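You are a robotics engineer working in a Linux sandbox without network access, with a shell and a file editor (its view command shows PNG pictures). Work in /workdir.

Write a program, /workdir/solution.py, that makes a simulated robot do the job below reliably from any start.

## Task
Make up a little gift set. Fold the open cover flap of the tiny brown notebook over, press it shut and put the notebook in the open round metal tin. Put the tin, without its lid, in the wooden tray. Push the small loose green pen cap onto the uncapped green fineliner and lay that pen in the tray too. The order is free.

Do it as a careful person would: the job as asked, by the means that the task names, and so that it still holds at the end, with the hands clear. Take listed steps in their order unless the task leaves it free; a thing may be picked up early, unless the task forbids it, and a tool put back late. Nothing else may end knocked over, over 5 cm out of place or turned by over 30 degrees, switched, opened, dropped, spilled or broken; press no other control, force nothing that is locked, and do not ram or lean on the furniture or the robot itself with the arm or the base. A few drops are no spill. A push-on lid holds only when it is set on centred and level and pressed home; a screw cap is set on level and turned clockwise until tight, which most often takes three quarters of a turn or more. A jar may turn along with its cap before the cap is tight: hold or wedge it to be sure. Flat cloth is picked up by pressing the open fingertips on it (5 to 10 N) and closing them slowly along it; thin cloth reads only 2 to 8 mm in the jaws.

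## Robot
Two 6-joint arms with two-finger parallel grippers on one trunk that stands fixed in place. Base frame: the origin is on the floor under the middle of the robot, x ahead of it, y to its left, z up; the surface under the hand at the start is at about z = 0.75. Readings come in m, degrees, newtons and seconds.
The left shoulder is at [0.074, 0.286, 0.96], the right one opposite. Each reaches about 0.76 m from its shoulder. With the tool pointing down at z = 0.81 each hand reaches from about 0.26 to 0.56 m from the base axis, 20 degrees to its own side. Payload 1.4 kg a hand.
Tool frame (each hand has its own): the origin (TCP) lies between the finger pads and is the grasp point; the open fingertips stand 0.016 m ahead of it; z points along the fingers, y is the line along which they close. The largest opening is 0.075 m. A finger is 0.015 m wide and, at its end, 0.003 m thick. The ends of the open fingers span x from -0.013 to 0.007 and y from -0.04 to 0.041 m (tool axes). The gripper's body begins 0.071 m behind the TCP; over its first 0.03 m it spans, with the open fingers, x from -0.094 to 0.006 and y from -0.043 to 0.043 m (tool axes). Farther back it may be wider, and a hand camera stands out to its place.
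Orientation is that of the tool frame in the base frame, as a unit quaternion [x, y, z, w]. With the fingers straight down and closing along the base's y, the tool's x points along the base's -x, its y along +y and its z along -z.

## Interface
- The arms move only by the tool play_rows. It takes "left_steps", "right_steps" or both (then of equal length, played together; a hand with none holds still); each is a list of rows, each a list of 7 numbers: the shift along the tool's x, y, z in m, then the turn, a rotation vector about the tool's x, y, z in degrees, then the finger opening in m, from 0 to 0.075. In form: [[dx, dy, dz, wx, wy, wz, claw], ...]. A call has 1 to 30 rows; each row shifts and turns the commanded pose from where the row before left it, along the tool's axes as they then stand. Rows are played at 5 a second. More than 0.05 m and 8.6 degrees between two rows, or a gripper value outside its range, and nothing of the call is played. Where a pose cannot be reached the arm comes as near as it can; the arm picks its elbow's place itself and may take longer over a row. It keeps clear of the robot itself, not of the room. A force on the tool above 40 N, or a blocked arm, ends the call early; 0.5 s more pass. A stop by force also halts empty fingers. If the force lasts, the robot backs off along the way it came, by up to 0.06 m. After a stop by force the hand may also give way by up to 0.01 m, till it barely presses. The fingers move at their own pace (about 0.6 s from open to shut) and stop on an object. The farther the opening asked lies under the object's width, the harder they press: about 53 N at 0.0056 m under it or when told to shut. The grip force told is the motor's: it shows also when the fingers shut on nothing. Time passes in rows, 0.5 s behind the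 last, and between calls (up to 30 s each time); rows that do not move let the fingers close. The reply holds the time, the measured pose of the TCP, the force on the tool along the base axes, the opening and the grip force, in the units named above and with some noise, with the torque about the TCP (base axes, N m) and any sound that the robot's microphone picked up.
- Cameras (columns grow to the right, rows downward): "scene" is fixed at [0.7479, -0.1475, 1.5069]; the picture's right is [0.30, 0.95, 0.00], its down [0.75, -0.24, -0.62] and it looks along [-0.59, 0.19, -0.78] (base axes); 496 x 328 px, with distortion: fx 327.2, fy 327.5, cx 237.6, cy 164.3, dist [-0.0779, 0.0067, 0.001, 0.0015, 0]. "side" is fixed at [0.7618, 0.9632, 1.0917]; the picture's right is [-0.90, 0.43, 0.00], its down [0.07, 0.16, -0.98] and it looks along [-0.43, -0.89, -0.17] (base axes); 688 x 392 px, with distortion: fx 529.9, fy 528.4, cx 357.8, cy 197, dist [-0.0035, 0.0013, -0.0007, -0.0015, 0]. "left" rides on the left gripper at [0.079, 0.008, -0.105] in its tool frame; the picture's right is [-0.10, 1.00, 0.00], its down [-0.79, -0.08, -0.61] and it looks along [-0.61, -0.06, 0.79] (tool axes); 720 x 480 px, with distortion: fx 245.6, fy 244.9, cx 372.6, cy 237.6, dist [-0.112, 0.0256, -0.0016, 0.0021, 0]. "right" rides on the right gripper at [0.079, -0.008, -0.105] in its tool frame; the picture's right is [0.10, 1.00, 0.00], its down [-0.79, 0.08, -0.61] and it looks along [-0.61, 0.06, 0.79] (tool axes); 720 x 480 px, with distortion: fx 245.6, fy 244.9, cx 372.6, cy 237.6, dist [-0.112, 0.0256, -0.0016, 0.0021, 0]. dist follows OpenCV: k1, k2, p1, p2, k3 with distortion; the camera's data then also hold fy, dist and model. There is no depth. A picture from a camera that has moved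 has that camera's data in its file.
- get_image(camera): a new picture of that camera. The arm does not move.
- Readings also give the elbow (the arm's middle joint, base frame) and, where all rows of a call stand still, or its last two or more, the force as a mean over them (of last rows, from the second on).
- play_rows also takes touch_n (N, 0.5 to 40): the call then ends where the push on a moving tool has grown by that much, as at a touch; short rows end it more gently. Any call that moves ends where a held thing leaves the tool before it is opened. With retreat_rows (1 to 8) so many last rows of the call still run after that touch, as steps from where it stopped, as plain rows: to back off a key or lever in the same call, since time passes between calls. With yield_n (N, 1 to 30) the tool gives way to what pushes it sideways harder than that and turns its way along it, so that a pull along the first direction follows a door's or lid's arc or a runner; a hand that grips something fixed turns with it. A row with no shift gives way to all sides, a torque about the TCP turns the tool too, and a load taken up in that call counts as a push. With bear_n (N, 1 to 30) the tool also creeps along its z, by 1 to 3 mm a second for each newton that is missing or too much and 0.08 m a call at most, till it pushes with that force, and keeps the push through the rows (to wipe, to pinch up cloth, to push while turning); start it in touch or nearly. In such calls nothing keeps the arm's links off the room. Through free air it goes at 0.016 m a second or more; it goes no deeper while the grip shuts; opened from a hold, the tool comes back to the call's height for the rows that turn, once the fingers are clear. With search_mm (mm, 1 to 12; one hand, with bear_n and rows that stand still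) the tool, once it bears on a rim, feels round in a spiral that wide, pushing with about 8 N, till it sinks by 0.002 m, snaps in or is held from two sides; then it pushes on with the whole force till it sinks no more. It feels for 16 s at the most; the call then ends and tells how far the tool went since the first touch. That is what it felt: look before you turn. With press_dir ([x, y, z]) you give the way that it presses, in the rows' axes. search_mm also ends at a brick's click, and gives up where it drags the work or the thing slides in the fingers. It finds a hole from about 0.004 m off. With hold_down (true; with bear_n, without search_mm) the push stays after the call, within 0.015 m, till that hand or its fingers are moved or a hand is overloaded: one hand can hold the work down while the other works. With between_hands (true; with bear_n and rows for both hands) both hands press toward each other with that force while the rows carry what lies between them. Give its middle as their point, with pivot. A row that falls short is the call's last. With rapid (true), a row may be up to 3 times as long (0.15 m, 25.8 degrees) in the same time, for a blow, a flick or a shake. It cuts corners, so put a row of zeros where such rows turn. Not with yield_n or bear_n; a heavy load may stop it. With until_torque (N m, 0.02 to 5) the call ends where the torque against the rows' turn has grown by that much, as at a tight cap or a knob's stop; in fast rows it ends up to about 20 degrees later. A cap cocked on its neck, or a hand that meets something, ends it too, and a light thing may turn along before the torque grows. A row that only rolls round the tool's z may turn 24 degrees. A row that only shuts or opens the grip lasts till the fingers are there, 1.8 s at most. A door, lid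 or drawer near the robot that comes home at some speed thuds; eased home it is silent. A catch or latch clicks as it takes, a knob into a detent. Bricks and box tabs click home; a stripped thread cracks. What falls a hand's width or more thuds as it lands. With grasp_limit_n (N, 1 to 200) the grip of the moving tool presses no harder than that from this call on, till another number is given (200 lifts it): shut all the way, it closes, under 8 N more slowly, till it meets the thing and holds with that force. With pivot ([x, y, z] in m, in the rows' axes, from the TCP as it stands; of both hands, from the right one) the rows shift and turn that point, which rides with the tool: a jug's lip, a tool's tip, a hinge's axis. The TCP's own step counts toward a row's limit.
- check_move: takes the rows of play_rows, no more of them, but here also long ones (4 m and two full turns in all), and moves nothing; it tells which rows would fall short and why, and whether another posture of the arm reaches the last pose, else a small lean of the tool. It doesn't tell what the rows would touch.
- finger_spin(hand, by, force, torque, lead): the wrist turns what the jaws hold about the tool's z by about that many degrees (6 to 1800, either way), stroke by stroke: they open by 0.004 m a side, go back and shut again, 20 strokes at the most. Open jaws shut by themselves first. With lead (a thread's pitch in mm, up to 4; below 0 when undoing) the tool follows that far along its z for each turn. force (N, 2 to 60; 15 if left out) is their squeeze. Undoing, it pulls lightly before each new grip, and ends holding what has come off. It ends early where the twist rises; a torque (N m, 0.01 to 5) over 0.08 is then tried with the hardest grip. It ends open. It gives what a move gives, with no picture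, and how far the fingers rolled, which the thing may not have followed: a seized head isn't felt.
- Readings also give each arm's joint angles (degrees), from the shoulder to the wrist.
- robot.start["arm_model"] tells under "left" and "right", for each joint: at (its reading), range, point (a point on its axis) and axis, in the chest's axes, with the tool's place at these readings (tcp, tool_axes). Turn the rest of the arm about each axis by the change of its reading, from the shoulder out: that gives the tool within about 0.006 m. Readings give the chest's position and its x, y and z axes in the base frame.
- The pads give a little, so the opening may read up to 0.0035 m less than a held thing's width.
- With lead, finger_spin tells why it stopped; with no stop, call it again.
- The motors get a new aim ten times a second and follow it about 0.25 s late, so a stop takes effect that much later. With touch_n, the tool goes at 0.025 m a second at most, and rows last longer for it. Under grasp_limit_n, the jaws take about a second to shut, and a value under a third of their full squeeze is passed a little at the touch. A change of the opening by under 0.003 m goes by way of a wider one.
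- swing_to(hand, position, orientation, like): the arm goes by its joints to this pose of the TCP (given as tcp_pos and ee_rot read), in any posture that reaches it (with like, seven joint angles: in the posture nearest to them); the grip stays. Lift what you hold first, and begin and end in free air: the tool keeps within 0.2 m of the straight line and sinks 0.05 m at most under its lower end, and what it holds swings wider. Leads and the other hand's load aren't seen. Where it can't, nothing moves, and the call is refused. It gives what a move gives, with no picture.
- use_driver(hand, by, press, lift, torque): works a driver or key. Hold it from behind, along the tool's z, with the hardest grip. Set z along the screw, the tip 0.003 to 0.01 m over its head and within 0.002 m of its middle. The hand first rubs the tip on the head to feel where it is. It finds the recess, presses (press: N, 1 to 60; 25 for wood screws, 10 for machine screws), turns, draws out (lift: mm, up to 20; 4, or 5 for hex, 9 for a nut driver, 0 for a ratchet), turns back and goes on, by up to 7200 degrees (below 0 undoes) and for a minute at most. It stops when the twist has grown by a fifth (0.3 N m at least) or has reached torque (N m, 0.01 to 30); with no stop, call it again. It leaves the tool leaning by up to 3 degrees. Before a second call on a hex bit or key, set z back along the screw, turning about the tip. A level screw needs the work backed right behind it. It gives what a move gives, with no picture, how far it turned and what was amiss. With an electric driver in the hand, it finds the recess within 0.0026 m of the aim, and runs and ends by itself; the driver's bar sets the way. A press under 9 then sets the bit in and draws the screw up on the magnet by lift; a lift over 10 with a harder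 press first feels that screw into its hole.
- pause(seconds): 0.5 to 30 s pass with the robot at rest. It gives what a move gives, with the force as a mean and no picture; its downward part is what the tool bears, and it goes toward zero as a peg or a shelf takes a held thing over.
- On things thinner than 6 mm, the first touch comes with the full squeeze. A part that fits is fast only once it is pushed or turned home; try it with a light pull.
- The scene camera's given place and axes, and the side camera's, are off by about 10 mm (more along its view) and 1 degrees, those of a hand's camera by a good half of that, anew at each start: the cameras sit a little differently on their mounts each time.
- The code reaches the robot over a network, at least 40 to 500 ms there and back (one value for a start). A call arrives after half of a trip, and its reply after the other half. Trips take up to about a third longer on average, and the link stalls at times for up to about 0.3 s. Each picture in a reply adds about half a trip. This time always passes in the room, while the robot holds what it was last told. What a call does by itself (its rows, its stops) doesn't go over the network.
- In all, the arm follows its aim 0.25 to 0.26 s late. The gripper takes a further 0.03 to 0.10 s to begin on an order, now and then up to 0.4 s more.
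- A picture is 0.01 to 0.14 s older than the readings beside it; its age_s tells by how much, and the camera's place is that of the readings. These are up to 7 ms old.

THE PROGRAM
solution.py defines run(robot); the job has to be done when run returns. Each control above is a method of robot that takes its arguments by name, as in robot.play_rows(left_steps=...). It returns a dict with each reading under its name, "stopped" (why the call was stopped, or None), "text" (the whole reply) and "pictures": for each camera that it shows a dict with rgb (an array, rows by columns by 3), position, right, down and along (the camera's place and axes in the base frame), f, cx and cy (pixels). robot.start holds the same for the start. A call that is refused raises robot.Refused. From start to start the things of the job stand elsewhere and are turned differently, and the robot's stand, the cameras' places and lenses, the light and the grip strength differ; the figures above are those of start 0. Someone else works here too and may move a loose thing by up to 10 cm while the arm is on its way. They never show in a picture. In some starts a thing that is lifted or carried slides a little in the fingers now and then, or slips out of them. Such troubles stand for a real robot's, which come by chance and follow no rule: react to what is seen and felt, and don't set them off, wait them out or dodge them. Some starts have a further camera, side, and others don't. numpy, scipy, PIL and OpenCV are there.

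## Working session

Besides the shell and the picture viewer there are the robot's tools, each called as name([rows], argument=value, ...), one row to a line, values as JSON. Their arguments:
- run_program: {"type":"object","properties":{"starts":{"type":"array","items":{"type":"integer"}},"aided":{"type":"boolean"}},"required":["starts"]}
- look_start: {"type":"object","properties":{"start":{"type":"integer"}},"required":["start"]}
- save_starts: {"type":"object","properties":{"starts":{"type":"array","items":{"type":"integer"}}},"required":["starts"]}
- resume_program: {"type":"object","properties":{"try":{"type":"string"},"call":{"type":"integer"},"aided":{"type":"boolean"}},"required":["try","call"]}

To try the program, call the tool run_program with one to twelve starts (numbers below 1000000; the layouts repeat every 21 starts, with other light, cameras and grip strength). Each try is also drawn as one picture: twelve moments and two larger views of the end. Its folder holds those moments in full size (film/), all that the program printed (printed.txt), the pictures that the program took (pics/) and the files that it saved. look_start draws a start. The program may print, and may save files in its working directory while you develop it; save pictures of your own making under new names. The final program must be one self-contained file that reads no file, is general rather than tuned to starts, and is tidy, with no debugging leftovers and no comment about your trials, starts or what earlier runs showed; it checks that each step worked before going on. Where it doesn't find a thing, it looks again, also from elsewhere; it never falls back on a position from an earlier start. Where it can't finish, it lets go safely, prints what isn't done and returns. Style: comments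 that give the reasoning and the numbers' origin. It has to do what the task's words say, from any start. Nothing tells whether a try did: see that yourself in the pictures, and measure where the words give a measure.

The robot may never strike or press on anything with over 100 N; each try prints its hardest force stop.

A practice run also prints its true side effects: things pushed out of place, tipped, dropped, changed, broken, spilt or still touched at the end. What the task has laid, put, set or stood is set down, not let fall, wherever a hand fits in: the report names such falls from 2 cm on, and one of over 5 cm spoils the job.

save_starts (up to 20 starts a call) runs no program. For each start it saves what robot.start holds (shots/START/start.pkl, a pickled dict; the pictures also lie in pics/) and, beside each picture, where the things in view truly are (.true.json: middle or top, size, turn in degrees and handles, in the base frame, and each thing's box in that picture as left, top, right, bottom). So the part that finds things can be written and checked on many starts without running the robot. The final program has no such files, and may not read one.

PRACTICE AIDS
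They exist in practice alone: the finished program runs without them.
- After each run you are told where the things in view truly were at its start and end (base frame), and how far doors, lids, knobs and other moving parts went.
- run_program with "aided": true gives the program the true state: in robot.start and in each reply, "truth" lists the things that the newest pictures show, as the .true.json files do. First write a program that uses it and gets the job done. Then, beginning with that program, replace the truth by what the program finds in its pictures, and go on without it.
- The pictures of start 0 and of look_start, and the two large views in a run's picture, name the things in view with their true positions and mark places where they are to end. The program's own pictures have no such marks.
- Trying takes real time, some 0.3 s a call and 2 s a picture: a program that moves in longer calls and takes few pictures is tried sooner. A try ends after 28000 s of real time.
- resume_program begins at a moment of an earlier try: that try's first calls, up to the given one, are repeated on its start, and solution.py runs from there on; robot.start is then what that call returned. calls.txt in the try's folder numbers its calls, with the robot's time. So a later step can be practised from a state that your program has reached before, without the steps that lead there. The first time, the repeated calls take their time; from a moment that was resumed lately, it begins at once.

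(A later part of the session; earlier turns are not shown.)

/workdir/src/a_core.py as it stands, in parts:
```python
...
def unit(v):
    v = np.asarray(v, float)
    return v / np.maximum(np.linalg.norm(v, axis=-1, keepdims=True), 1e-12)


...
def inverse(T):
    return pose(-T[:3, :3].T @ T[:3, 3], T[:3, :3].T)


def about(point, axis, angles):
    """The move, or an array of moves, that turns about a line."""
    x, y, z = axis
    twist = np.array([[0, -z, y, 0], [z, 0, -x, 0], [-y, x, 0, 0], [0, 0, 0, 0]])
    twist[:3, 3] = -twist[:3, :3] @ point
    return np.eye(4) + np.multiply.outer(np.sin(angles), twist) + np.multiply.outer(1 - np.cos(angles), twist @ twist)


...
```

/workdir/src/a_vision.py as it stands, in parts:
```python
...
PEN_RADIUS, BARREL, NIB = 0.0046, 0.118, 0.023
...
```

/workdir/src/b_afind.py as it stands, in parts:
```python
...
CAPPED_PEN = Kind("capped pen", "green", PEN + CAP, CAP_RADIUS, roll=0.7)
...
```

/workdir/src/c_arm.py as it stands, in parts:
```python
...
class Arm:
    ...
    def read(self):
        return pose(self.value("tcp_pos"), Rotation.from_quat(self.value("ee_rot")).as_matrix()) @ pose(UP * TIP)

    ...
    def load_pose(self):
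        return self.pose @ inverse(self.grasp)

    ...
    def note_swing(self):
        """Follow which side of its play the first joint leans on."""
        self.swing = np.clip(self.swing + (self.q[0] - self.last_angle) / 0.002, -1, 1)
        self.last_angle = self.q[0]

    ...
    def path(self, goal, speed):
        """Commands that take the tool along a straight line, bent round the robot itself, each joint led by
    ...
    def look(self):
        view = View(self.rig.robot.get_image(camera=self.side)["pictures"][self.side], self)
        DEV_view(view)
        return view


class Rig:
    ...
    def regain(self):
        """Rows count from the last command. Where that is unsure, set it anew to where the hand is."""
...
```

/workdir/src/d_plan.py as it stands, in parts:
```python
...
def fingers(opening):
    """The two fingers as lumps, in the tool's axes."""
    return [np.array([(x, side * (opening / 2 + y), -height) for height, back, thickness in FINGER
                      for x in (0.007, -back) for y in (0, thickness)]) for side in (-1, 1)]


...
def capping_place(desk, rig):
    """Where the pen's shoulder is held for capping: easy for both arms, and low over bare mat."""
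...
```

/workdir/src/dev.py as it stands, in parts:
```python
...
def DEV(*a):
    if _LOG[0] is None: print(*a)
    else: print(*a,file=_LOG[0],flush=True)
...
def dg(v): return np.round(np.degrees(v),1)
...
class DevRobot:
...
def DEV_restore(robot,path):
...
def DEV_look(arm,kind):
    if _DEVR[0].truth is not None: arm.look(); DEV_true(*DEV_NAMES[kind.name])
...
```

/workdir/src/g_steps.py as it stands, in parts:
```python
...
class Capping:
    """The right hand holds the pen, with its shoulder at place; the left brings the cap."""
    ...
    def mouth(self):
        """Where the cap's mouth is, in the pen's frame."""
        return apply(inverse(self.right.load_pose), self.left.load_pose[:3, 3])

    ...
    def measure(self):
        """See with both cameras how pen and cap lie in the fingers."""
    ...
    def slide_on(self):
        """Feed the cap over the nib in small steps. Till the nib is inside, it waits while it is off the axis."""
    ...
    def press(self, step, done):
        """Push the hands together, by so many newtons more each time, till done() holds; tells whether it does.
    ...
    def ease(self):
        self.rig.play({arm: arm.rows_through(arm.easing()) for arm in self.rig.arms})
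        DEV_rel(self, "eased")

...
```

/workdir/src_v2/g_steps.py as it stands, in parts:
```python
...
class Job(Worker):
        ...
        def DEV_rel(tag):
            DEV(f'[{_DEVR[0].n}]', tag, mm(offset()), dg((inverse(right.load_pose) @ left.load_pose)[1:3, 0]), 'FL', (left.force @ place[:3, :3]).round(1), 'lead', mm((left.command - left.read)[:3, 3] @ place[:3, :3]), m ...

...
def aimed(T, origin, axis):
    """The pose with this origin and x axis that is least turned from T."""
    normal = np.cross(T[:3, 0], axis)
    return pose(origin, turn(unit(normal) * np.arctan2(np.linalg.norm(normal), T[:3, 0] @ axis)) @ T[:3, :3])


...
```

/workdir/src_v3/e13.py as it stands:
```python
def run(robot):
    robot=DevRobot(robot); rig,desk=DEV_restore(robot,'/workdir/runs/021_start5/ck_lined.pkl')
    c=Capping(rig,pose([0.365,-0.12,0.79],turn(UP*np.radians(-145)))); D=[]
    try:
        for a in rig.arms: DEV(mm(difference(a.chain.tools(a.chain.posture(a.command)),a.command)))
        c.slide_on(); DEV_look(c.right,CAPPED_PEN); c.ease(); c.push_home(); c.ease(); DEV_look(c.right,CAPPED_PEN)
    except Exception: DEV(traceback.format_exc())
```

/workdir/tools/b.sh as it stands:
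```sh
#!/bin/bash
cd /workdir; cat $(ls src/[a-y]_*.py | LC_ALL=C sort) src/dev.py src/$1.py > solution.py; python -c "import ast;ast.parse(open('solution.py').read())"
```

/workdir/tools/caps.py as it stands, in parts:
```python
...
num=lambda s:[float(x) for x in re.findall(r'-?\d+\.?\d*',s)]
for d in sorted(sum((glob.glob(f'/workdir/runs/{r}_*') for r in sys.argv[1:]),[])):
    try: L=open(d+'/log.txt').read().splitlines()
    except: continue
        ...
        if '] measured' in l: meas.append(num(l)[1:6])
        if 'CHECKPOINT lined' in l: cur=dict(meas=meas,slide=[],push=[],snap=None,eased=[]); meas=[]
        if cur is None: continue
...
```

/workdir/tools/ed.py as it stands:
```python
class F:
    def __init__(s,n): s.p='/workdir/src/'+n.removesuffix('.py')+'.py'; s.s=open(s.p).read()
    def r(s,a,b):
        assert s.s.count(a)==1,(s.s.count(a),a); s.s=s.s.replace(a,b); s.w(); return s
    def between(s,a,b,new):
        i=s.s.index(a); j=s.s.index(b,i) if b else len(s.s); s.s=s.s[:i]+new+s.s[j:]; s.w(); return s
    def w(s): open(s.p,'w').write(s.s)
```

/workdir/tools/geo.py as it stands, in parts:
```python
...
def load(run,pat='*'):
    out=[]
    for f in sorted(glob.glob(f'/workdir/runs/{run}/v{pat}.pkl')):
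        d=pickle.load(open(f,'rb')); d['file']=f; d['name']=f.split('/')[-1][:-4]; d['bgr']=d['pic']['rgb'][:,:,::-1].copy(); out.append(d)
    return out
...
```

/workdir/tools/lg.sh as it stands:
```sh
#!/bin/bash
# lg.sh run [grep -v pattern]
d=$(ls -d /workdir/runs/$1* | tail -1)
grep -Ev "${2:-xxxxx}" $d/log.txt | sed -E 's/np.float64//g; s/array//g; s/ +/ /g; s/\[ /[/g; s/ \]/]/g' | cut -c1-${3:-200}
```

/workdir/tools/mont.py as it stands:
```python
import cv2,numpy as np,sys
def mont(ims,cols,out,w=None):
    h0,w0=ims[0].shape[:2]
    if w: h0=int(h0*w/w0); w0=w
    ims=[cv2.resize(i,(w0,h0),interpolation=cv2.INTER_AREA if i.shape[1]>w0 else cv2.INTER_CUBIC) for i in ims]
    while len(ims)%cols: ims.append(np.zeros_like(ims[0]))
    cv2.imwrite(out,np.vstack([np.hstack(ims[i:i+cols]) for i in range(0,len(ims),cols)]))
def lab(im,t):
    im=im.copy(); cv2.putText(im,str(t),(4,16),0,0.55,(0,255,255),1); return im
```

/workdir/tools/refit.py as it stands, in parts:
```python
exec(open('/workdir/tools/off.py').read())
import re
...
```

```bash
cd /workdir && ls runs | tail -1; tools/lg.sh 030 'xxxx' 600
```

```text
030_start17
station cost 2.54 [395. -140. 798.] -155.0
[237] start [2.4 -0.2 -0.3] [-2.2 2.] F -0.3 4.9 lead [-2. -0. 0.] [0. 0. 0.]
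 TRUE pen [443 -123 795] y-64.0 t93 f0.785 cap [391 -145 793] y-66.0 t85 f0.786
 TRUE pen [443 -123 795] y-65.0 t93 f0.785 cap [391 -145 793] y-66.0 t85 f0.786
[{'name': 'fineliner pen', 'centre': [0.443, -0.123, 0.795], 'size': [0.009, 0.009, 0.141], 'yaw': -65.0, 'tilt': 93, 'foot_top_z': [0.785, 0.805]}, {'name': 'pen cap', 'centre': [0.391, -0.145, 0.793], 'size': [0.011, 0.011, 0.037], 'yaw': -66.0, 'tilt': 85, 'foot_top_z': [0.786, 0.8]}]
[240] push [-1.9 -0.3 -1.1] [-1.1 1.7] F 3.0 4.4 lead [-12. 0. 2.] [10. -1. 1.]
[241] push [-0.9 -0.2 -1.2] [-1.8 1.5] F 4.4 -5.3 lead [-23. 1. 5.] [18. -2. 1.]
[242] push [-2.3 -0.2 -1.2] [-1.8 1.7] F 6.0 3.3 lead [-32. 0. 6.] [28. -3. 1.]
[243] push [-3.5 -0.9 -1.6] [-1.8 1.7] F 8.4 -3.0 lead [-43. -0. 7.] [38. -5. 1.]
[244] push [-4.8 -1. -2.1] [-1.8 1.8] F 9.5 -10.8 lead [-54. -0. 9.] [46. -6. 2.]
[245] push [-6.7 -1.2 -1.5] [-1.7 1.5] F 10.0 -2.4 lead [-63. -2. 10.] [55. -7. 3.]
[246] push [-8.6 -1.5 -1.6] [-1.7 1.4] F 11.0 -8.3 lead [-73. -3. 13.] [64. -8. 5.]
[247] push [-9.6 -1.4 -2.4] [-1.9 1.9] F 11.9 -11.7 lead [-84. -3. 16.] [72. -9. 8.]
[248] eased [-1.8 -0.2 -1.2] [-2.5 3.] F 2.0 1.0 lead [-6. -1. -0.] [5. 1. 0.]
[249] eased [0.2 -0.2 -0.6] [-2.4 3.2] F 0.0 2.0 lead [-0. -0. -0.] [1. -0. -0.]
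 TRUE pen [448 -122 795] y-65.0 t93 f0.785 cap [395 -143 793] y-67.0 t85 f0.786
[251] push [-0.9 -0.2 -0.9] [-2.1 2.8] F 1.6 -2.4 lead [-10. -0. 1.] [11. -2. -0.]
[252] push [-1.1 -0.1 -1.6] [-1.9 2.6] F 4.9 0.4 lead [-21. -0. 3.] [20. -3. -1.]
[253] push [-1.8 -0.3 -1.5] [-1.7 2.4] F 4.5 -4.0 lead [-32. -1. 4.] [28. -4. -0.]
[254] push [-3.3 -0.9 -1.4] [-1.7 2.8] F 5.6 -8.2 lead [-43. -1. 6.] [37. -5. 0.]
[255] push [-4.9 -0.4 -2.3] [-1.9 2.9] F 8.9 -8.1 lead [-54. -1. 8.] [45. -7. 1.]
[256] push [-6.3 -0.8 -2.3] [-2.2 3.1] F 10.7 -11.6 lead [-65. -2. 11.] [53. -8. 3.]
[257] push [-8.1 -0.6 -2.9] [-2.4 2.9] F 10.8 -12.6 lead [-75. -2. 14.] [62. -8. 4.]
[258] push [-9.6 -0.9 -2.6] [-2.3 3.1] F 12.3 -13.3 lead [-84. -4. 16.] [71. -10. 6.]
[259] eased [-1.4 0. -1.3] [-2.8 4.7] F 2.1 -4.0 lead [-6. -1. -0.] [5. -0. -0.]
[260] eased [1.3 -0.4 -1.3] [-2.4 4.6] F 1.1 3.1 lead [-1. -0. -0.] [2. 0. -0.]
 TRUE pen [454 -121 797] y-65.0 t94 f0.785 cap [400 -141 794] y-67.0 t85 f0.786
[262] push [5.3 0. -0.7] [-2.7 4.8] F -0.3 -0.6 lead [4. -1. -1.] [-4. 0. 0.]
[263] push [6.8 0.8 -0.1] [-2.9 4.9] F -1.9 -4.2 lead [11. -2. -2.] [-9. 1. 1.]
[264] push [7.4 1.1 0.5] [-2.7 4.7] F -3.5 -1.6 lead [19. -3. -2.] [-15. 2. 3.]
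[265] push [9.9 0.9 1.] [-3.1 4.8] F -2.9 3.9 lead [25. -6. -2.] [-21. 3. 5.]
[266] push [60.5 -7.9 -1.1] [-9.6 10.8] F -0.1 -1.1 lead [3. 1. 6.] [-6. 0. 8.]
[267] eased [61.3 -7.7 -1.2] [-9.6 10.9] F 0.6 1.2 lead [0. 0. 0.] [-0. -0. 0.]
 TRUE pen [474 -116 796] y-60.0 t99 f0.779 cap [366 -150 784] y-69.0 t81 f0.775
```

```bash
cd /workdir && tools/lg.sh 029_start17 'xxxx' 150 | awk '/take cap /{p=1} p' | grep -E "fit|TRUE|measured|gripped|spot" | head -16; cat tools/fv.py;  python tools/fv.py 029_start17 188 315 _cap.jpg
```

```text
 fit[173] left cap [347. 157.8 756.1] yaw -133.0 tilt [0. -0.5] par 0.0 sc 0.93 0.99
 spot[173] cap [341.7 152.1 756.8] yaw -133.0 sc 0.93 0.99 moved [-0. 0.1 1.1]
 fit[175] left cap [347.1 158. 757.1] yaw -132.5 tilt [-0. -2.5] par 0.0 sc 0.92 0.97
 spot[175] cap [341.9 152.2 757.8] yaw -132.5 sc 0.92 0.97 moved [0.2 0.1 2.1]
[183 292.4] gripped left p [334.9 145.6 752.7] err [-0.7 0.2 2.7] [0.2 -0.1 -0.1] lag [-0.9 1. 8.] F [-2.7 1.6 6.] w 9.1 56.2
 TRUE cap [339 141 802] y-44.0 t91 f0.794
 fit[190] left pen [398.6 -137.1 796.8] yaw -153.8 tilt [-1.2 -29.6] par 0.0 sc 0.89 0.34
 fit[190] right pen [398.1 -139.6 796.6] yaw -154.6 tilt [0.1 -29.7] par 0.0 sc 0.9 0.73
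 fit[190] left cap [357.7 -161. 792.5] yaw -157.2 tilt [-1.8 64.3] par 0.0 sc 0.79 0.78
 fit[190] right cap [360.1 -159.5 801.2] yaw -151.0 tilt [-0.8 49.] par 0.0 sc 0.91 0.22
[190] measured [44.5 -0.9 2.5] [3.7 -6.1] F -1.2 4.4 lead [3. -0. -6.] [2. -2. -3.]
 fit[193] left pen [398.7 -137.4 797.4] yaw -154.0 tilt [-0.5 -29.7] par 0.0 sc 0.85 0.29
 fit[193] right pen [398.2 -139.1 795.7] yaw -154.9 tilt [-0.1 -29.7] par 0.0 sc 0.86 0.7
 fit[193] left cap [364. -157.7 788.5] yaw -154.8 tilt [0.6 64.4] par 0.0 sc 0.8 0.83
 fit[193] right cap [367.1 -150.7 792.3] yaw -155.7 tilt [-0.7 50.3] par 0.0 sc 0.84 0.28
[193] measured [34. -0.6 -1.2] [0.2 -0.6] F -0.3 3.2 lead [1. 4. 8.] [2. -2. -3.]
import sys,glob,os; sys.path.insert(0,'/workdir/tools')
from mont import *
# fv.py run first last [pattern]
d=sorted(glob.glob(f'/workdir/runs/{sys.argv[1]}*'))[0] if not os.path.isdir('/workdir/runs/'+sys.argv[1]) else '/workdir/runs/'+sys.argv[1]
F=[f for f in sorted(glob.glob(d+'/fits/*'+(sys.argv[4] if len(sys.argv)>4 else '')+'*')) if int(sys.argv[2])<=int(os.path.basename(f)[:4])<=int(sys.argv[3])]
if len(F)>20: F=[F[int(i)] for i in np.linspace(0,len(F)-1,20)]
c=min(len(F),4 if len(F)<=12 else 5)
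mont([cv2.imread(f) for f in F],c,'/workdir/v/a.png',min(400,1500//c))
```

View /workdir/v/a.png

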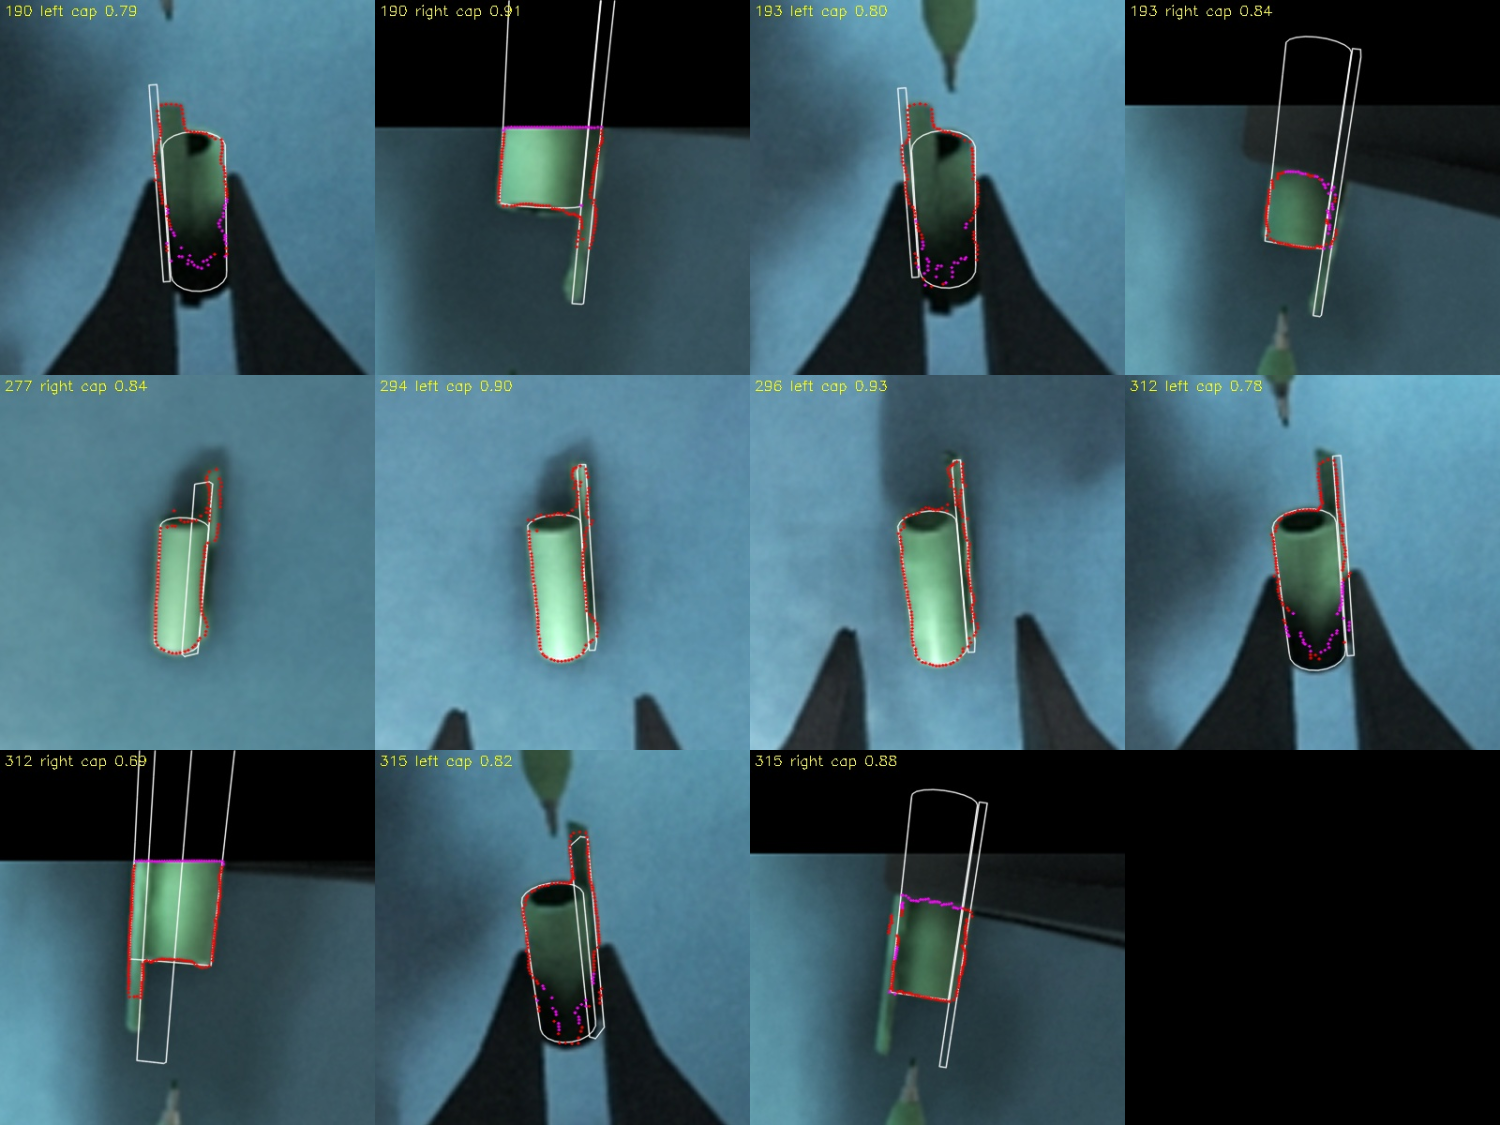

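```bash
cd /workdir && cat tools/off.py | head -30; cat > tools/capax.py <<'E'
exec(open('/workdir/tools/off.py').read())
import re
for d in sorted(sum((glob.glob(f'/workdir/runs/{r}_*') for r in sys.argv[1:]),[])):
    if not os.path.exists(d+'/ck_lined.pkl'): continue
    ck=pickle.load(open(d+'/ck_lined.pkl','rb')); L=open(d+'/log.txt').read()
    i=L.rindex('CHECKPOINT lined'); a,b=L[:i],L[i:]
    lift=re.findall(r'TRUE cap \[.*?\] y(\S+) t(\S+)',a); w=re.findall(r'gripped left.* w (\S+)',a)[-1]
    pl=re.findall(r'TRUE pen \[.*?\] y(\S+) t(\S+)',a)
    end=re.findall(r'TRUE pen \[.*?\] y(\S+) t(\S+) f\S+ cap \[.*?\] y(\S+) t(\S+)',b)
    ax=[dg(inverse(x['grasp'])[1:3,0]) for x in ck['arms']]
    print(d[14:],'w',w,'cap lifted tilt',lift[-1][1],'meas cap y,z',ax[0],'pen',ax[1],'pen lifted',pl[-2][1],'end',end[0] if end else None)
E
python tools/capax.py 026 027 028 029 | tr -d "'"
```

```text
import sys,glob,os
sys.path.insert(0,'/workdir/tools')
from mont import *
for f in sorted(glob.glob('/workdir/src/[a-y]_*.py'))+['/workdir/src/dev.py']:
    exec(compile(open(f).read(),f,'exec'))
def R_(run): return glob.glob(f'/workdir/runs/{run}*')[0]
def load_survey(run,ck='calib'):
    rig,_=DEV_restore(None,f'{R_(run)}/ck_{ck}.pkl')
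    V=[unview(d) for d in pickle.load(open(glob.glob(f'{R_(run)}/*_survey.pkl')[0],'rb'))]
    for v in V:
        a=rig.left if v.side=='left' else rig.right; v.correct(a.errors,a.mount)
    return rig,V
def load_views(run,pat='*'):
    out=[]
    for f in sorted(glob.glob(f'{R_(run)}/{pat}.pkl')):
        if '_view_' in f:
            v=unview(pickle.load(open(f,'rb'))); v.name=os.path.basename(f)[:-4].replace('_view',''); out.append(v)
    return out
def topview(v,c,half,res,z):
    x,y=np.meshgrid(c[0]+np.arange(half[0],-half[0],-res),c[1]+np.arange(half[1],-half[1],-res),indexing='ij')
    return sample(v.rgb,v.pixels(np.stack([x,y,0*x+z],-1)))[:,:,::-1].copy()
def old(run,rig):
    out=[]
    for f in sorted(glob.glob(f'/workdir/runs/{run}/v*.pkl')):
        d=pickle.load(open(f,'rb'))
        if d['cam']=='scene': continue
        rig.reading=d['r']; a=getattr(rig,d['cam']); a.note_swing(); out.append(View(d['pic'],a))
    return out
def R_(run):
    return '/workdir/runs/'+run if os.path.isdir('/workdir/runs/'+run) else glob.glob(f'/workdir/runs/{run}*')[0]
026_start2 w 9.2 cap lifted tilt 90 meas cap y,z [ 0.5 -0.2] pen [ 0.1 -0.1] pen lifted 90 end (-66.0, 92, -66.0, 92)
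026_start5 w 9.5 cap lifted tilt 90 meas cap y,z [ 0.4 -2.1] pen [ 0.  -0.9] pen lifted 90 end (-56.0, 93, -57.0, 93)
027_start0 w 11.2 cap lifted tilt 90 meas cap y,z [-2.3  2.5] pen [-0.2  0.6] pen lifted 90 end (-61.0, 92, 116.0, 90)
027_start4 w 9.3 cap lifted tilt 89 meas cap y,z [-0.1 -0.5] pen [0.8 1. ] pen lifted 90 end (-59.0, 91, -59.0, 90)
027_start8 w 9.3 cap lifted tilt 90 meas cap y,z [-0.7  0.7] pen [-0.1 -0.4] pen lifted 90 end (-58.0, 91, -59.0, 90)
027_start9 w 9.3 cap lifted tilt 90 meas cap y,z [-2.5 -0.8] pen [ 0.3 -0.7] pen lifted 90 end (-59.0, 91, -58.0, 90)
028_start0 w 11.2 cap lifted tilt 90 meas cap y,z [0.4 0.7] pen [0.1 1.1] pen lifted 90 end (-65.0, 92, 110.0, 91)
028_start1 w 10.2 cap lifted tilt 89 meas cap y,z [-3.5  0.1] pen [ 0.  -0.2] pen lifted 90 end (-65.0, 92, -65.0, 89)
028_start10 w 9.4 cap lifted tilt 90 meas cap y,z [-1.4  0.7] pen [ 0.  -0.4] pen lifted 89 end (-57.0, 92, -59.0, 91)
028_start3 w 9.5 cap lifted tilt 90 meas cap y,z [-2.8  0.4] pen [-0.4  0.4] pen lifted 90 end (-60.0, 92, -60.0, 89)
028_start6 w 9.2 cap lifted tilt 92 meas cap y,z [-2.5  2.2] pen [ 0.  -2.1] pen lifted 89 end (-59.0, 91, -58.0, 88)
028_start7 w 9.9 cap lifted tilt 93 meas cap y,z [-2.3  4.5] pen [0.3 0.6] pen lifted 90 end (-57.0, 87, -51.0, 84)
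029_start11 w 11.1 cap lifted tilt 90 meas cap y,z [ 0.9 -2.4] pen [0.2 0.1] pen lifted 90 end (-62.0, 91, 149.0, 92)
029_start12 w 9.1 cap lifted tilt 96 meas cap y,z [0.2 4.2] pen [-0.   0.4] pen lifted 90 end (-58.0, 92, -59.0, 92)
029_start13 w 9.3 cap lifted tilt 89 meas cap y,z [-0.8 -2.1] pen [0.4 0. ] pen lifted 90 end (-58.0, 91, -57.0, 92)
029_start14 w 9.5 cap lifted tilt 88 meas cap y,z [ 2.  -2.8] pen [-0.4  0.8] pen lifted 90 end (-58.0, 91, -58.0, 92)
029_start15 w 9.4 cap lifted tilt 89 meas cap y,z [ 1.  -1.8] pen [ 0.  -0.4] pen lifted 90 end (-59.0, 91, -60.0, 90)
029_start16 w 9.4 cap lifted tilt 90 meas cap y,z [-1.1 -0.1] pen [-0.2 -0.5] pen lifted 90 end (-59.0, 90, -59.0, 89)
029_start17 w 10.6 cap lifted tilt 90 meas cap y,z [0.5 3. ] pen [ 0.6 -0.3] pen lifted 90 end (-70.0, 93, 111.0, 89)
029_start18 w 9.2 cap lifted tilt 87 meas cap y,z [-0.7 -1.3] pen [ 0.4 -0. ] pen lifted 90 end (-59.0, 91, -61.0, 88)
029_start19 w 9.5 cap lifted tilt 93 meas cap y,z [-2.8  3.7] pen [0.3 0.8] pen lifted 90 end (-65.0, 91, -64.0, 89)
029_start20 w 9.5 cap lifted tilt 89 meas cap y,z [-0.4 -0.9] pen [ 0.1 -0.9] pen lifted 90 end (-64.0, 91, -66.0, 90)
```

```bash
cd /workdir && cp -r src src_v4 && cat > src/e14.py <<'E'
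def run(robot):
    robot=DevRobot(robot); rig,desk=DEV_restore(robot,'/workdir/runs/029_start16/ck_lined.pkl')
    try:
        c=Capping(rig,capping_place(desk,rig)); DEV_look(c.right,CAPPED_PEN); c.slide_on(); DEV_look(c.right,CAPPED_PEN)
        rig.sounds=''
        def done():
            DEV_look(c.right,CAPPED_PEN); return 'snap' in rig.sounds
        c.press(1.5,done); c.ease(); DEV_look(c.right,CAPPED_PEN)
        c.press(-1.0, lambda: c.mouth[0] > NIB); DEV_look(c.right,CAPPED_PEN)
    except Exception: DEV(traceback.format_exc())
E
tools/b.sh e14
```

```text
(no output)
```

resume_program(try="029_start16", call=190, aided=true)

```text
start 16: the program ran to its end; ended at 327 s after 41 calls; force stops 0; side effects: fineliner green is still touched; fineliner green/cap is still touched; picture: runs/031_start16/film.png
truly, at the start (base frame, m): tiny notebook cover middle [0.42, -0.163, 0.764], turned to 131.4 degrees (shut 0.0, open 180.0); tiny notebook middle [0.42, -0.134, 0.753], turned -90.0 degrees; round tin middle [0.382, -0.037, 0.764], turned -112.0 degrees; wooden display tray middle [0.555, 0.015, 0.759], turned -113.0 degrees; fineliner pen middle [0.319, 0.08, 0.755], turned -90.0 degrees; pen cap middle [0.391, 0.141, 0.756], turned -45.0 degrees; eighth tiny notebook leaf middle [0.42, -0.134, 0.756], turned to 0.0 degrees (shut 0.0, open 180.0); tiny notebook charm middle [0.451, -0.156, 0.755], turned to 0.0 degrees (shut -70.0, open 70.0); pen cap middle [0.625, -0.256, 0.756], turned -123.0 degrees; pen cap middle [0.628, -0.275, 0.756], turned -134.0 degrees; fineliner pen middle [0.634, -0.297, 0.755], turned 45.0 degrees; pen cap middle [0.633, -0.316, 0.756], turned -150.0 degrees; twelfth tiny sketchbook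 leaf middle [0.605, -0.387, 0.759], turned to 6.8 degrees (shut 0.0, open 180.0); eleventh tiny sketchbook leaf middle [0.604, -0.387, 0.758], turned to 4.7 degrees (shut 0.0, open 180.0); tenth tiny sketchbook leaf middle [0.605, -0.387, 0.757], turned to 3.2 degrees (shut 0.0, open 180.0); thirteenth tiny sketchbook leaf middle [0.605, -0.41, 0.769], turned to 111.0 degrees (shut 0.0, open 180.0)
truly, at the end (base frame, m): tiny notebook cover middle [0.516, -0.033, 0.766], turned to -0.0 degrees (shut 0.0, open 180.0); tiny notebook middle [0.516, -0.033, 0.762], turned -50.0 degrees; round tin middle [0.52, -0.034, 0.768], turned -70.0 degrees; wooden display tray middle [0.549, 0.011, 0.759], turned -113.0 degrees; fineliner pen middle [0.443, -0.125, 0.793], turned -56.0 degrees; pen cap middle [0.343, -0.18, 0.793], turned -63.0 degrees; eighth tiny notebook leaf middle [0.516, -0.034, 0.764], turned to -0.0 degrees (shut 0.0, open 180.0); tiny notebook charm middle [0.55, -0.031, 0.769], turned to 63.7 degrees (shut -70.0, open 70.0); pen cap middle [0.625, -0.256, 0.756], turned -123.0 degrees; pen cap middle [0.628, -0.275, 0.756], turned -134.0 degrees; fineliner pen middle [0.634, -0.297, 0.755], turned 45.0 degrees; pen cap middle [0.633, -0.316, 0.756], turned -150.0 degrees; fineliner pen middle [0.672, -0.287, 0.755], turned -123.0 degrees; fineliner pen middle [0.668, -0.315, 0.755], turned -134.0 degrees; eleventh tiny sketchbook leaf middle [0.604, -0.387, 0.758], turned to 4.7 degrees (shut 0.0, open 180.0); tenth tiny sketchbook leaf middle [0.605, -0.387, 0.757], turned to 3.2 degrees (shut 0.0, open 180.0)
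truly, parts that move: tiny notebook cover turns from 0 (shut) to 180 (open) degrees: 131.4 at the start, -0 to 131.4 on the way, -0 at the end; eighth tiny notebook leaf turns from 0 (shut) to 180 (open) degrees: 0 at the start, 0 to 0 on the way, -0 at the end; tiny notebook charm turns from -70 (shut) to 70 (open) degrees: 0 at the start, -70 to 70 on the way, 63.7 at the end; twelfth tiny sketchbook leaf turns from 0 (shut) to 180 (open) degrees: 6.8 at the start, 6.8 to 6.8 on the way, 6.8 at the end; eleventh tiny sketchbook leaf turns from 0 (shut) to 180 (open) degrees: 4.7 at the start, 4.7 to 4.7 on the way, 4.7 at the end; tenth tiny sketchbook leaf turns from 0 (shut) to 180 (open) degrees: 3.2 at the start, 3.2 to 3.2 on the way, 3.2 at the end; thirteenth tiny sketchbook leaf turns from 0 (shut) to 180 (open) degrees: 111 at the start, 111 to 111 on the way, 111 at the end; tiny sketchbook cover turns from 0 (shut) to 180 (open) degrees: 126.2 at the start, 126.2 to 126.2 on the way, 126.2 at the end
```

```bash
cd /workdir && tools/lg.sh 031 'slide' 130
```

```text
station cost 0.66 [380. -160. 798.] -150.0
 TRUE pen [422 -132 795] y-59.0 t91 f0.788 cap [343 -178 794] y-58.0 t90 f0.787
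 TRUE pen [422 -132 795] y-59.0 t91 f0.788 cap [371 -162 796] y-59.0 t89 f0.789
[209] push [0.9 0.1 -0.] [0.4 -0.] F 2.3 3.4 lead [-12. 2. 10.] [10. -2. -0.]
 TRUE pen [422 -132 795] y-59.0 t90 f0.788 cap [372 -160 796] y-59.0 t89 f0.789
[211] push [0.1 -0.1 0.1] [0.3 -0.2] F 3.9 -5.3 lead [-22. 0. 11.] [20. -3. 0.]
 TRUE pen [421 -132 795] y-59.0 t91 f0.788 cap [372 -160 796] y-59.0 t89 f0.789
[213] push [-1. -0.2 -0.1] [0.2 -0.4] F 6.1 -7.6 lead [-33. -1. 13.] [29. -4. 2.]
 TRUE pen [421 -132 795] y-59.0 t91 f0.788 cap [372 -161 796] y-59.0 t89 f0.789
[215] push [-2.6 0. 0.1] [0.1 -0.8] F 6.0 2.6 lead [-44. -3. 15.] [37. -5. 4.]
 TRUE pen [421 -132 795] y-59.0 t90 f0.788 cap [372 -161 795] y-59.0 t89 f0.789
[217] push [-3.8 -0.5 -0.4] [0.2 -0.5] F 8.0 -10.4 lead [-54. -4. 17.] [46. -6. 7.]
 TRUE pen [422 -131 794] y-59.0 t90 f0.787 cap [373 -160 795] y-59.0 t88 f0.788
 call 219 play_rows t 312.3 {'heard': 'snap'}
[219] push [-5.9 -0.3 0.2] [0.2 -0.2] F 10.1 -8.2 lead [-64. -6. 19.] [54. -7. 10.]
 TRUE pen [421 -131 794] y-59.0 t91 f0.787 cap [373 -159 795] y-59.0 t88 f0.788
 TRUE pen [421 -131 794] y-59.0 t91 f0.787 cap [373 -159 795] y-59.0 t88 f0.788
[222] eased [-1.4 -0.2 -0.4] [-0.5 0.6] F 1.3 -3.5 lead [-5. 0. 1.] [2. 0. -0.]
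[223] eased [-0.3 -0.3 -0.3] [-0.5 0.5] F -0.1 -2.0 lead [-1. -0. -0.] [0. -0. -0.]
 TRUE pen [421 -131 794] y-59.0 t91 f0.787 cap [373 -159 795] y-59.0 t88 f0.788
[225] push [2.6 -0.2 -0.2] [-0.9 0.7] F -1.3 3.1 lead [4. 1. -1.] [-6. 1. 0.]
[226] push [4.5 -0.1 0.1] [-1. 0.8] F -1.6 3.5 lead [10. 2. -1.] [-12. 2. 1.]
[227] push [5.5 -0.6 -0.] [-0.9 0.6] F -3.1 1.3 lead [17. 2. -2.] [-18. 2. 1.]
[228] push [6.3 -0.8 -0.1] [-0.7 0.9] F -4.0 7.2 lead [24. 2. -3.] [-24. 4. 2.]
 call 229 play_rows t 324.1 {'heard': 'pop'}
[229] push [58. -7. 4.6] [-7.4 5.3] F 0.4 3.5 lead [1. 2. -2.] [-9. -1. 4.]
[230] eased [59.4 -7.6 7.1] [-7.8 5.8] F -0.3 0.6 lead [-1. -1. -1.] [1. -0. 1.]
 TRUE pen [443 -125 793] y-56.0 t96 f0.78 cap [343 -180 793] y-63.0 t86 f0.786
```

```bash
cd /workdir && python - <<'E'
exec(open('tools/ed.py').read())
f=F('g_steps.py')
f.r('''twice as far off

''','''twice as far off

# The cap snaps home only within about 6 degrees of straight. Under the push the fingers give and the
# joint sags, so the cap's far end is first aimed a little low, then round about. Sideways and up, in degrees.
BENDS = [(0, -1.5), (0, -6), (0, 3), (4, -1.5), (-4, -1.5)]

''')
f.between("    def measure(self):","            guess = arm.load_pose",'''    def measure(self, count):
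        """See with both cameras how pen and cap lie in the fingers. The short cap's direction shows no
        better than it is known from taking it, so it is the mean of that and of all count measures."""
        views = [arm.look() for arm in self.rig.arms]
        for arm, marks, weight in ((self.right, (-0.03, 0.02), 1), (self.left, (0.0, 0.025), 1 / (1 + count))):
''')
f.r("axis = unit(far - near)","axis = unit(weight * unit(far - near) + (1 - weight) * guess[:3, 0])")
f.r('''        for _ in range(6):
            self.measure()''','''        for count in range(1, 7):
            self.measure(count)''')
f.between("    def press(self","            along = (self","""    def press(self, step, done, bend=(0, 0)):
        \"\"\"Push the hands together, by so many newtons more each time, till done() holds; tells whether it does.
        The soft wrists would buckle, so each step also brings both back onto the axis.\"\"\"
        cap, direction = self.left.load_pose, self.right.load_pose[:3, 0] + self.place[:3, 1:3] @ np.radians(bend)
        pen_hand, cap_hand = self.right.pose, aimed(cap, cap[:3, 3], unit(direction)) @ self.left.grasp
        for _ in range(9):
""")
f.r('''        if not self.press(1.5, lambda: "snap" in self.rig.sounds):      # it takes about 10 N''',
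'''        if not any(self.press(1.5, lambda: "snap" in self.rig.sounds, bend) for bend in BENDS):     # it takes about 10 N''')
E
cat > src/e14.py <<'E'
def run(robot):
    robot=DevRobot(robot); rig,desk=DEV_restore(robot,'/workdir/runs/029_start17/ck_trouble235.pkl')
    try:
        c=Capping(rig,capping_place(desk,rig)); rig.reading=robot.start
        for a in rig.arms: a.astray=True; a.note_swing()
        rig.regain(); DEV_rel(c,'start'); DEV_look(c.right,CAPPED_PEN)
        for b in BENDS:
            ok=c.press(1.5, lambda: "snap" in rig.sounds, b); DEV(b,ok); DEV_look(c.right,CAPPED_PEN)
            if ok: break
        c.ease(); DEV_look(c.right,CAPPED_PEN)
    except Exception: DEV(traceback.format_exc())
E
tools/b.sh e14
```

```text
(no output)
```

resume_program(try="029_start17", call=226, aided=true)

```text
start 17: the program ran to its end; ended at 357 s after 13 calls; force stops 0; side effects: fineliner green is still touched; fineliner green/cap is still touched; picture: runs/032_start17/film.png
truly, at the start (base frame, m): tiny notebook cover middle [0.37, -0.163, 0.764], turned to 131.4 degrees (shut 0.0, open 180.0); tiny notebook middle [0.37, -0.134, 0.753], turned -90.0 degrees; round tin middle [0.339, -0.042, 0.764], turned -46.0 degrees; wooden display tray middle [0.51, 0.129, 0.759], turned 87.0 degrees; fineliner pen middle [0.269, 0.08, 0.755], turned -90.0 degrees; pen cap middle [0.341, 0.141, 0.756], turned -45.0 degrees; eighth tiny notebook leaf middle [0.37, -0.134, 0.756], turned to 0.0 degrees (shut 0.0, open 180.0); tiny notebook charm middle [0.401, -0.156, 0.755], turned to 0.0 degrees (shut -70.0, open 70.0); art brush middle [0.63, 0.15, 0.755], turned -90.0 degrees; pen cap middle [0.575, -0.256, 0.756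], turned -123.0 degrees; pen cap middle [0.578, -0.275, 0.756], turned -134.0 degrees; fineliner pen middle [0.584, -0.297, 0.755], turned 45.0 degrees; paint dish middle [0.677, 0.062, 0.757], turned -90.0 degrees; paint dish middle [0.665, 0.0, 0.757], turned -90.0 degrees; pen cap middle [0.583, -0.316, 0.756], turned -150.0 degrees; paint dish middle [0.689, 0.124, 0.757], turned -90.0 degrees
truly, at the end (base frame, m): tiny notebook cover middle [0.524, 0.068, 0.768], turned to -0.0 degrees (shut 0.0, open 180.0); round tin middle [0.519, 0.072, 0.768], turned 160.0 degrees; wooden display tray middle [0.511, 0.128, 0.759], turned 88.0 degrees; fineliner pen middle [0.447, -0.123, 0.796], turned -64.0 degrees; pen cap middle [0.396, -0.144, 0.794], turned -66.0 degrees; pen cap middle [0.575, -0.256, 0.756], turned -123.0 degrees; pen cap middle [0.578, -0.275, 0.756], turned -134.0 degrees; fineliner pen middle [0.584, -0.297, 0.755], turned 45.0 degrees; pen cap middle [0.583, -0.316, 0.756], turned -150.0 degrees; fineliner pen middle [0.622, -0.287, 0.755], turned -123.0 degrees; paint dish middle [0.665, 0.0, 0.757], turned -90.0 degrees; fineliner pen middle [0.618, -0.315, 0.755], turned -134.0 degrees; twelfth tiny sketchbook leaf middle [0.555, -0.387, 0.759], turned to 6.8 degrees (shut 0.0, open 180.0); tiny sketchbook middle [0.555, -0.386, 0.753], turned -89.0 degrees; pen cap middle [0.626, -0.337, 0.756], turned 45.0 degrees; fineliner pen middle [0.609, -0.362, 0.755], turned -150.0 degrees
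truly, parts that move: tiny notebook cover turns from 0 (shut) to 180 (open) degrees: 131.4 at the start, -0 to 131.4 on the way, -0 at the end; eighth tiny notebook leaf turns from 0 (shut) to 180 (open) degrees: 0 at the start, 0 to 0 on the way, 0 at the end; tiny notebook charm turns from -70 (shut) to 70 (open) degrees: 0 at the start, 0 to 0 on the way, 0 at the end; twelfth tiny sketchbook leaf turns from 0 (shut) to 180 (open) degrees: 6.8 at the start, 6.8 to 6.8 on the way, 6.8 at the end
```

```bash
cd /workdir && tools/lg.sh 032 'slide' 130
```

```text
station cost 2.54 [395. -140. 798.] -155.0
[237] start [2.6 -0.4 -0.3] [-1.9 2.2] F 1.1 2.4 lead [-2. 0. 0.] [0. 0. 0.]
 TRUE pen [443 -124 795] y-65.0 t93 f0.785 cap [391 -145 793] y-66.0 t85 f0.786
[239] push [-2.3 0.2 -0.8] [0.3 -0.8] F 1.2 0.4 lead [-12. -1. 2.] [10. -2. -0.]
[240] push [-3.6 -0.2 -1.1] [0.4 -1.3] F 1.9 -6.5 lead [-22. -1. 5.] [18. -2. 0.]
[241] push [-3.7 -0.6 -1.6] [0.7 -2.] F 4.2 0.9 lead [-32. -2. 7.] [28. -4. 1.]
[242] push [-3.9 -0.4 -1.3] [0.9 -1.8] F 6.9 -7.9 lead [-41. -3. 9.] [38. -5. 1.]
[243] push [-5.2 -1.4 -1.6] [0.9 -1.5] F 7.2 -6.2 lead [-52. -3. 11.] [46. -6. 2.]
 call 244 play_rows t 351.3 {'heard': 'snap'}
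[244] push [-6.7 -1.3 -1.2] [1.2 -1.9] F 8.3 -7.9 lead [-61. -5. 12.] [56. -7. 3.]
[245] eased [-1.8 -0.3 -0.4] [0.5 -1.1] F 0.9 -5.6 lead [-4. -1. -0.] [4. 1. -0.]
(0, -1.5) True
 TRUE pen [446 -123 796] y-64.0 t93 f0.785 cap [395 -144 794] y-66.0 t90 f0.788
[247] eased [-0.7 -0.2 -0.3] [0.4 -1.2] F 0.1 7.5 lead [-0. -0. -0.] [1. -0. -0.]
 TRUE pen [447 -123 796] y-64.0 t93 f0.786 cap [396 -144 794] y-66.0 t90 f0.788
```

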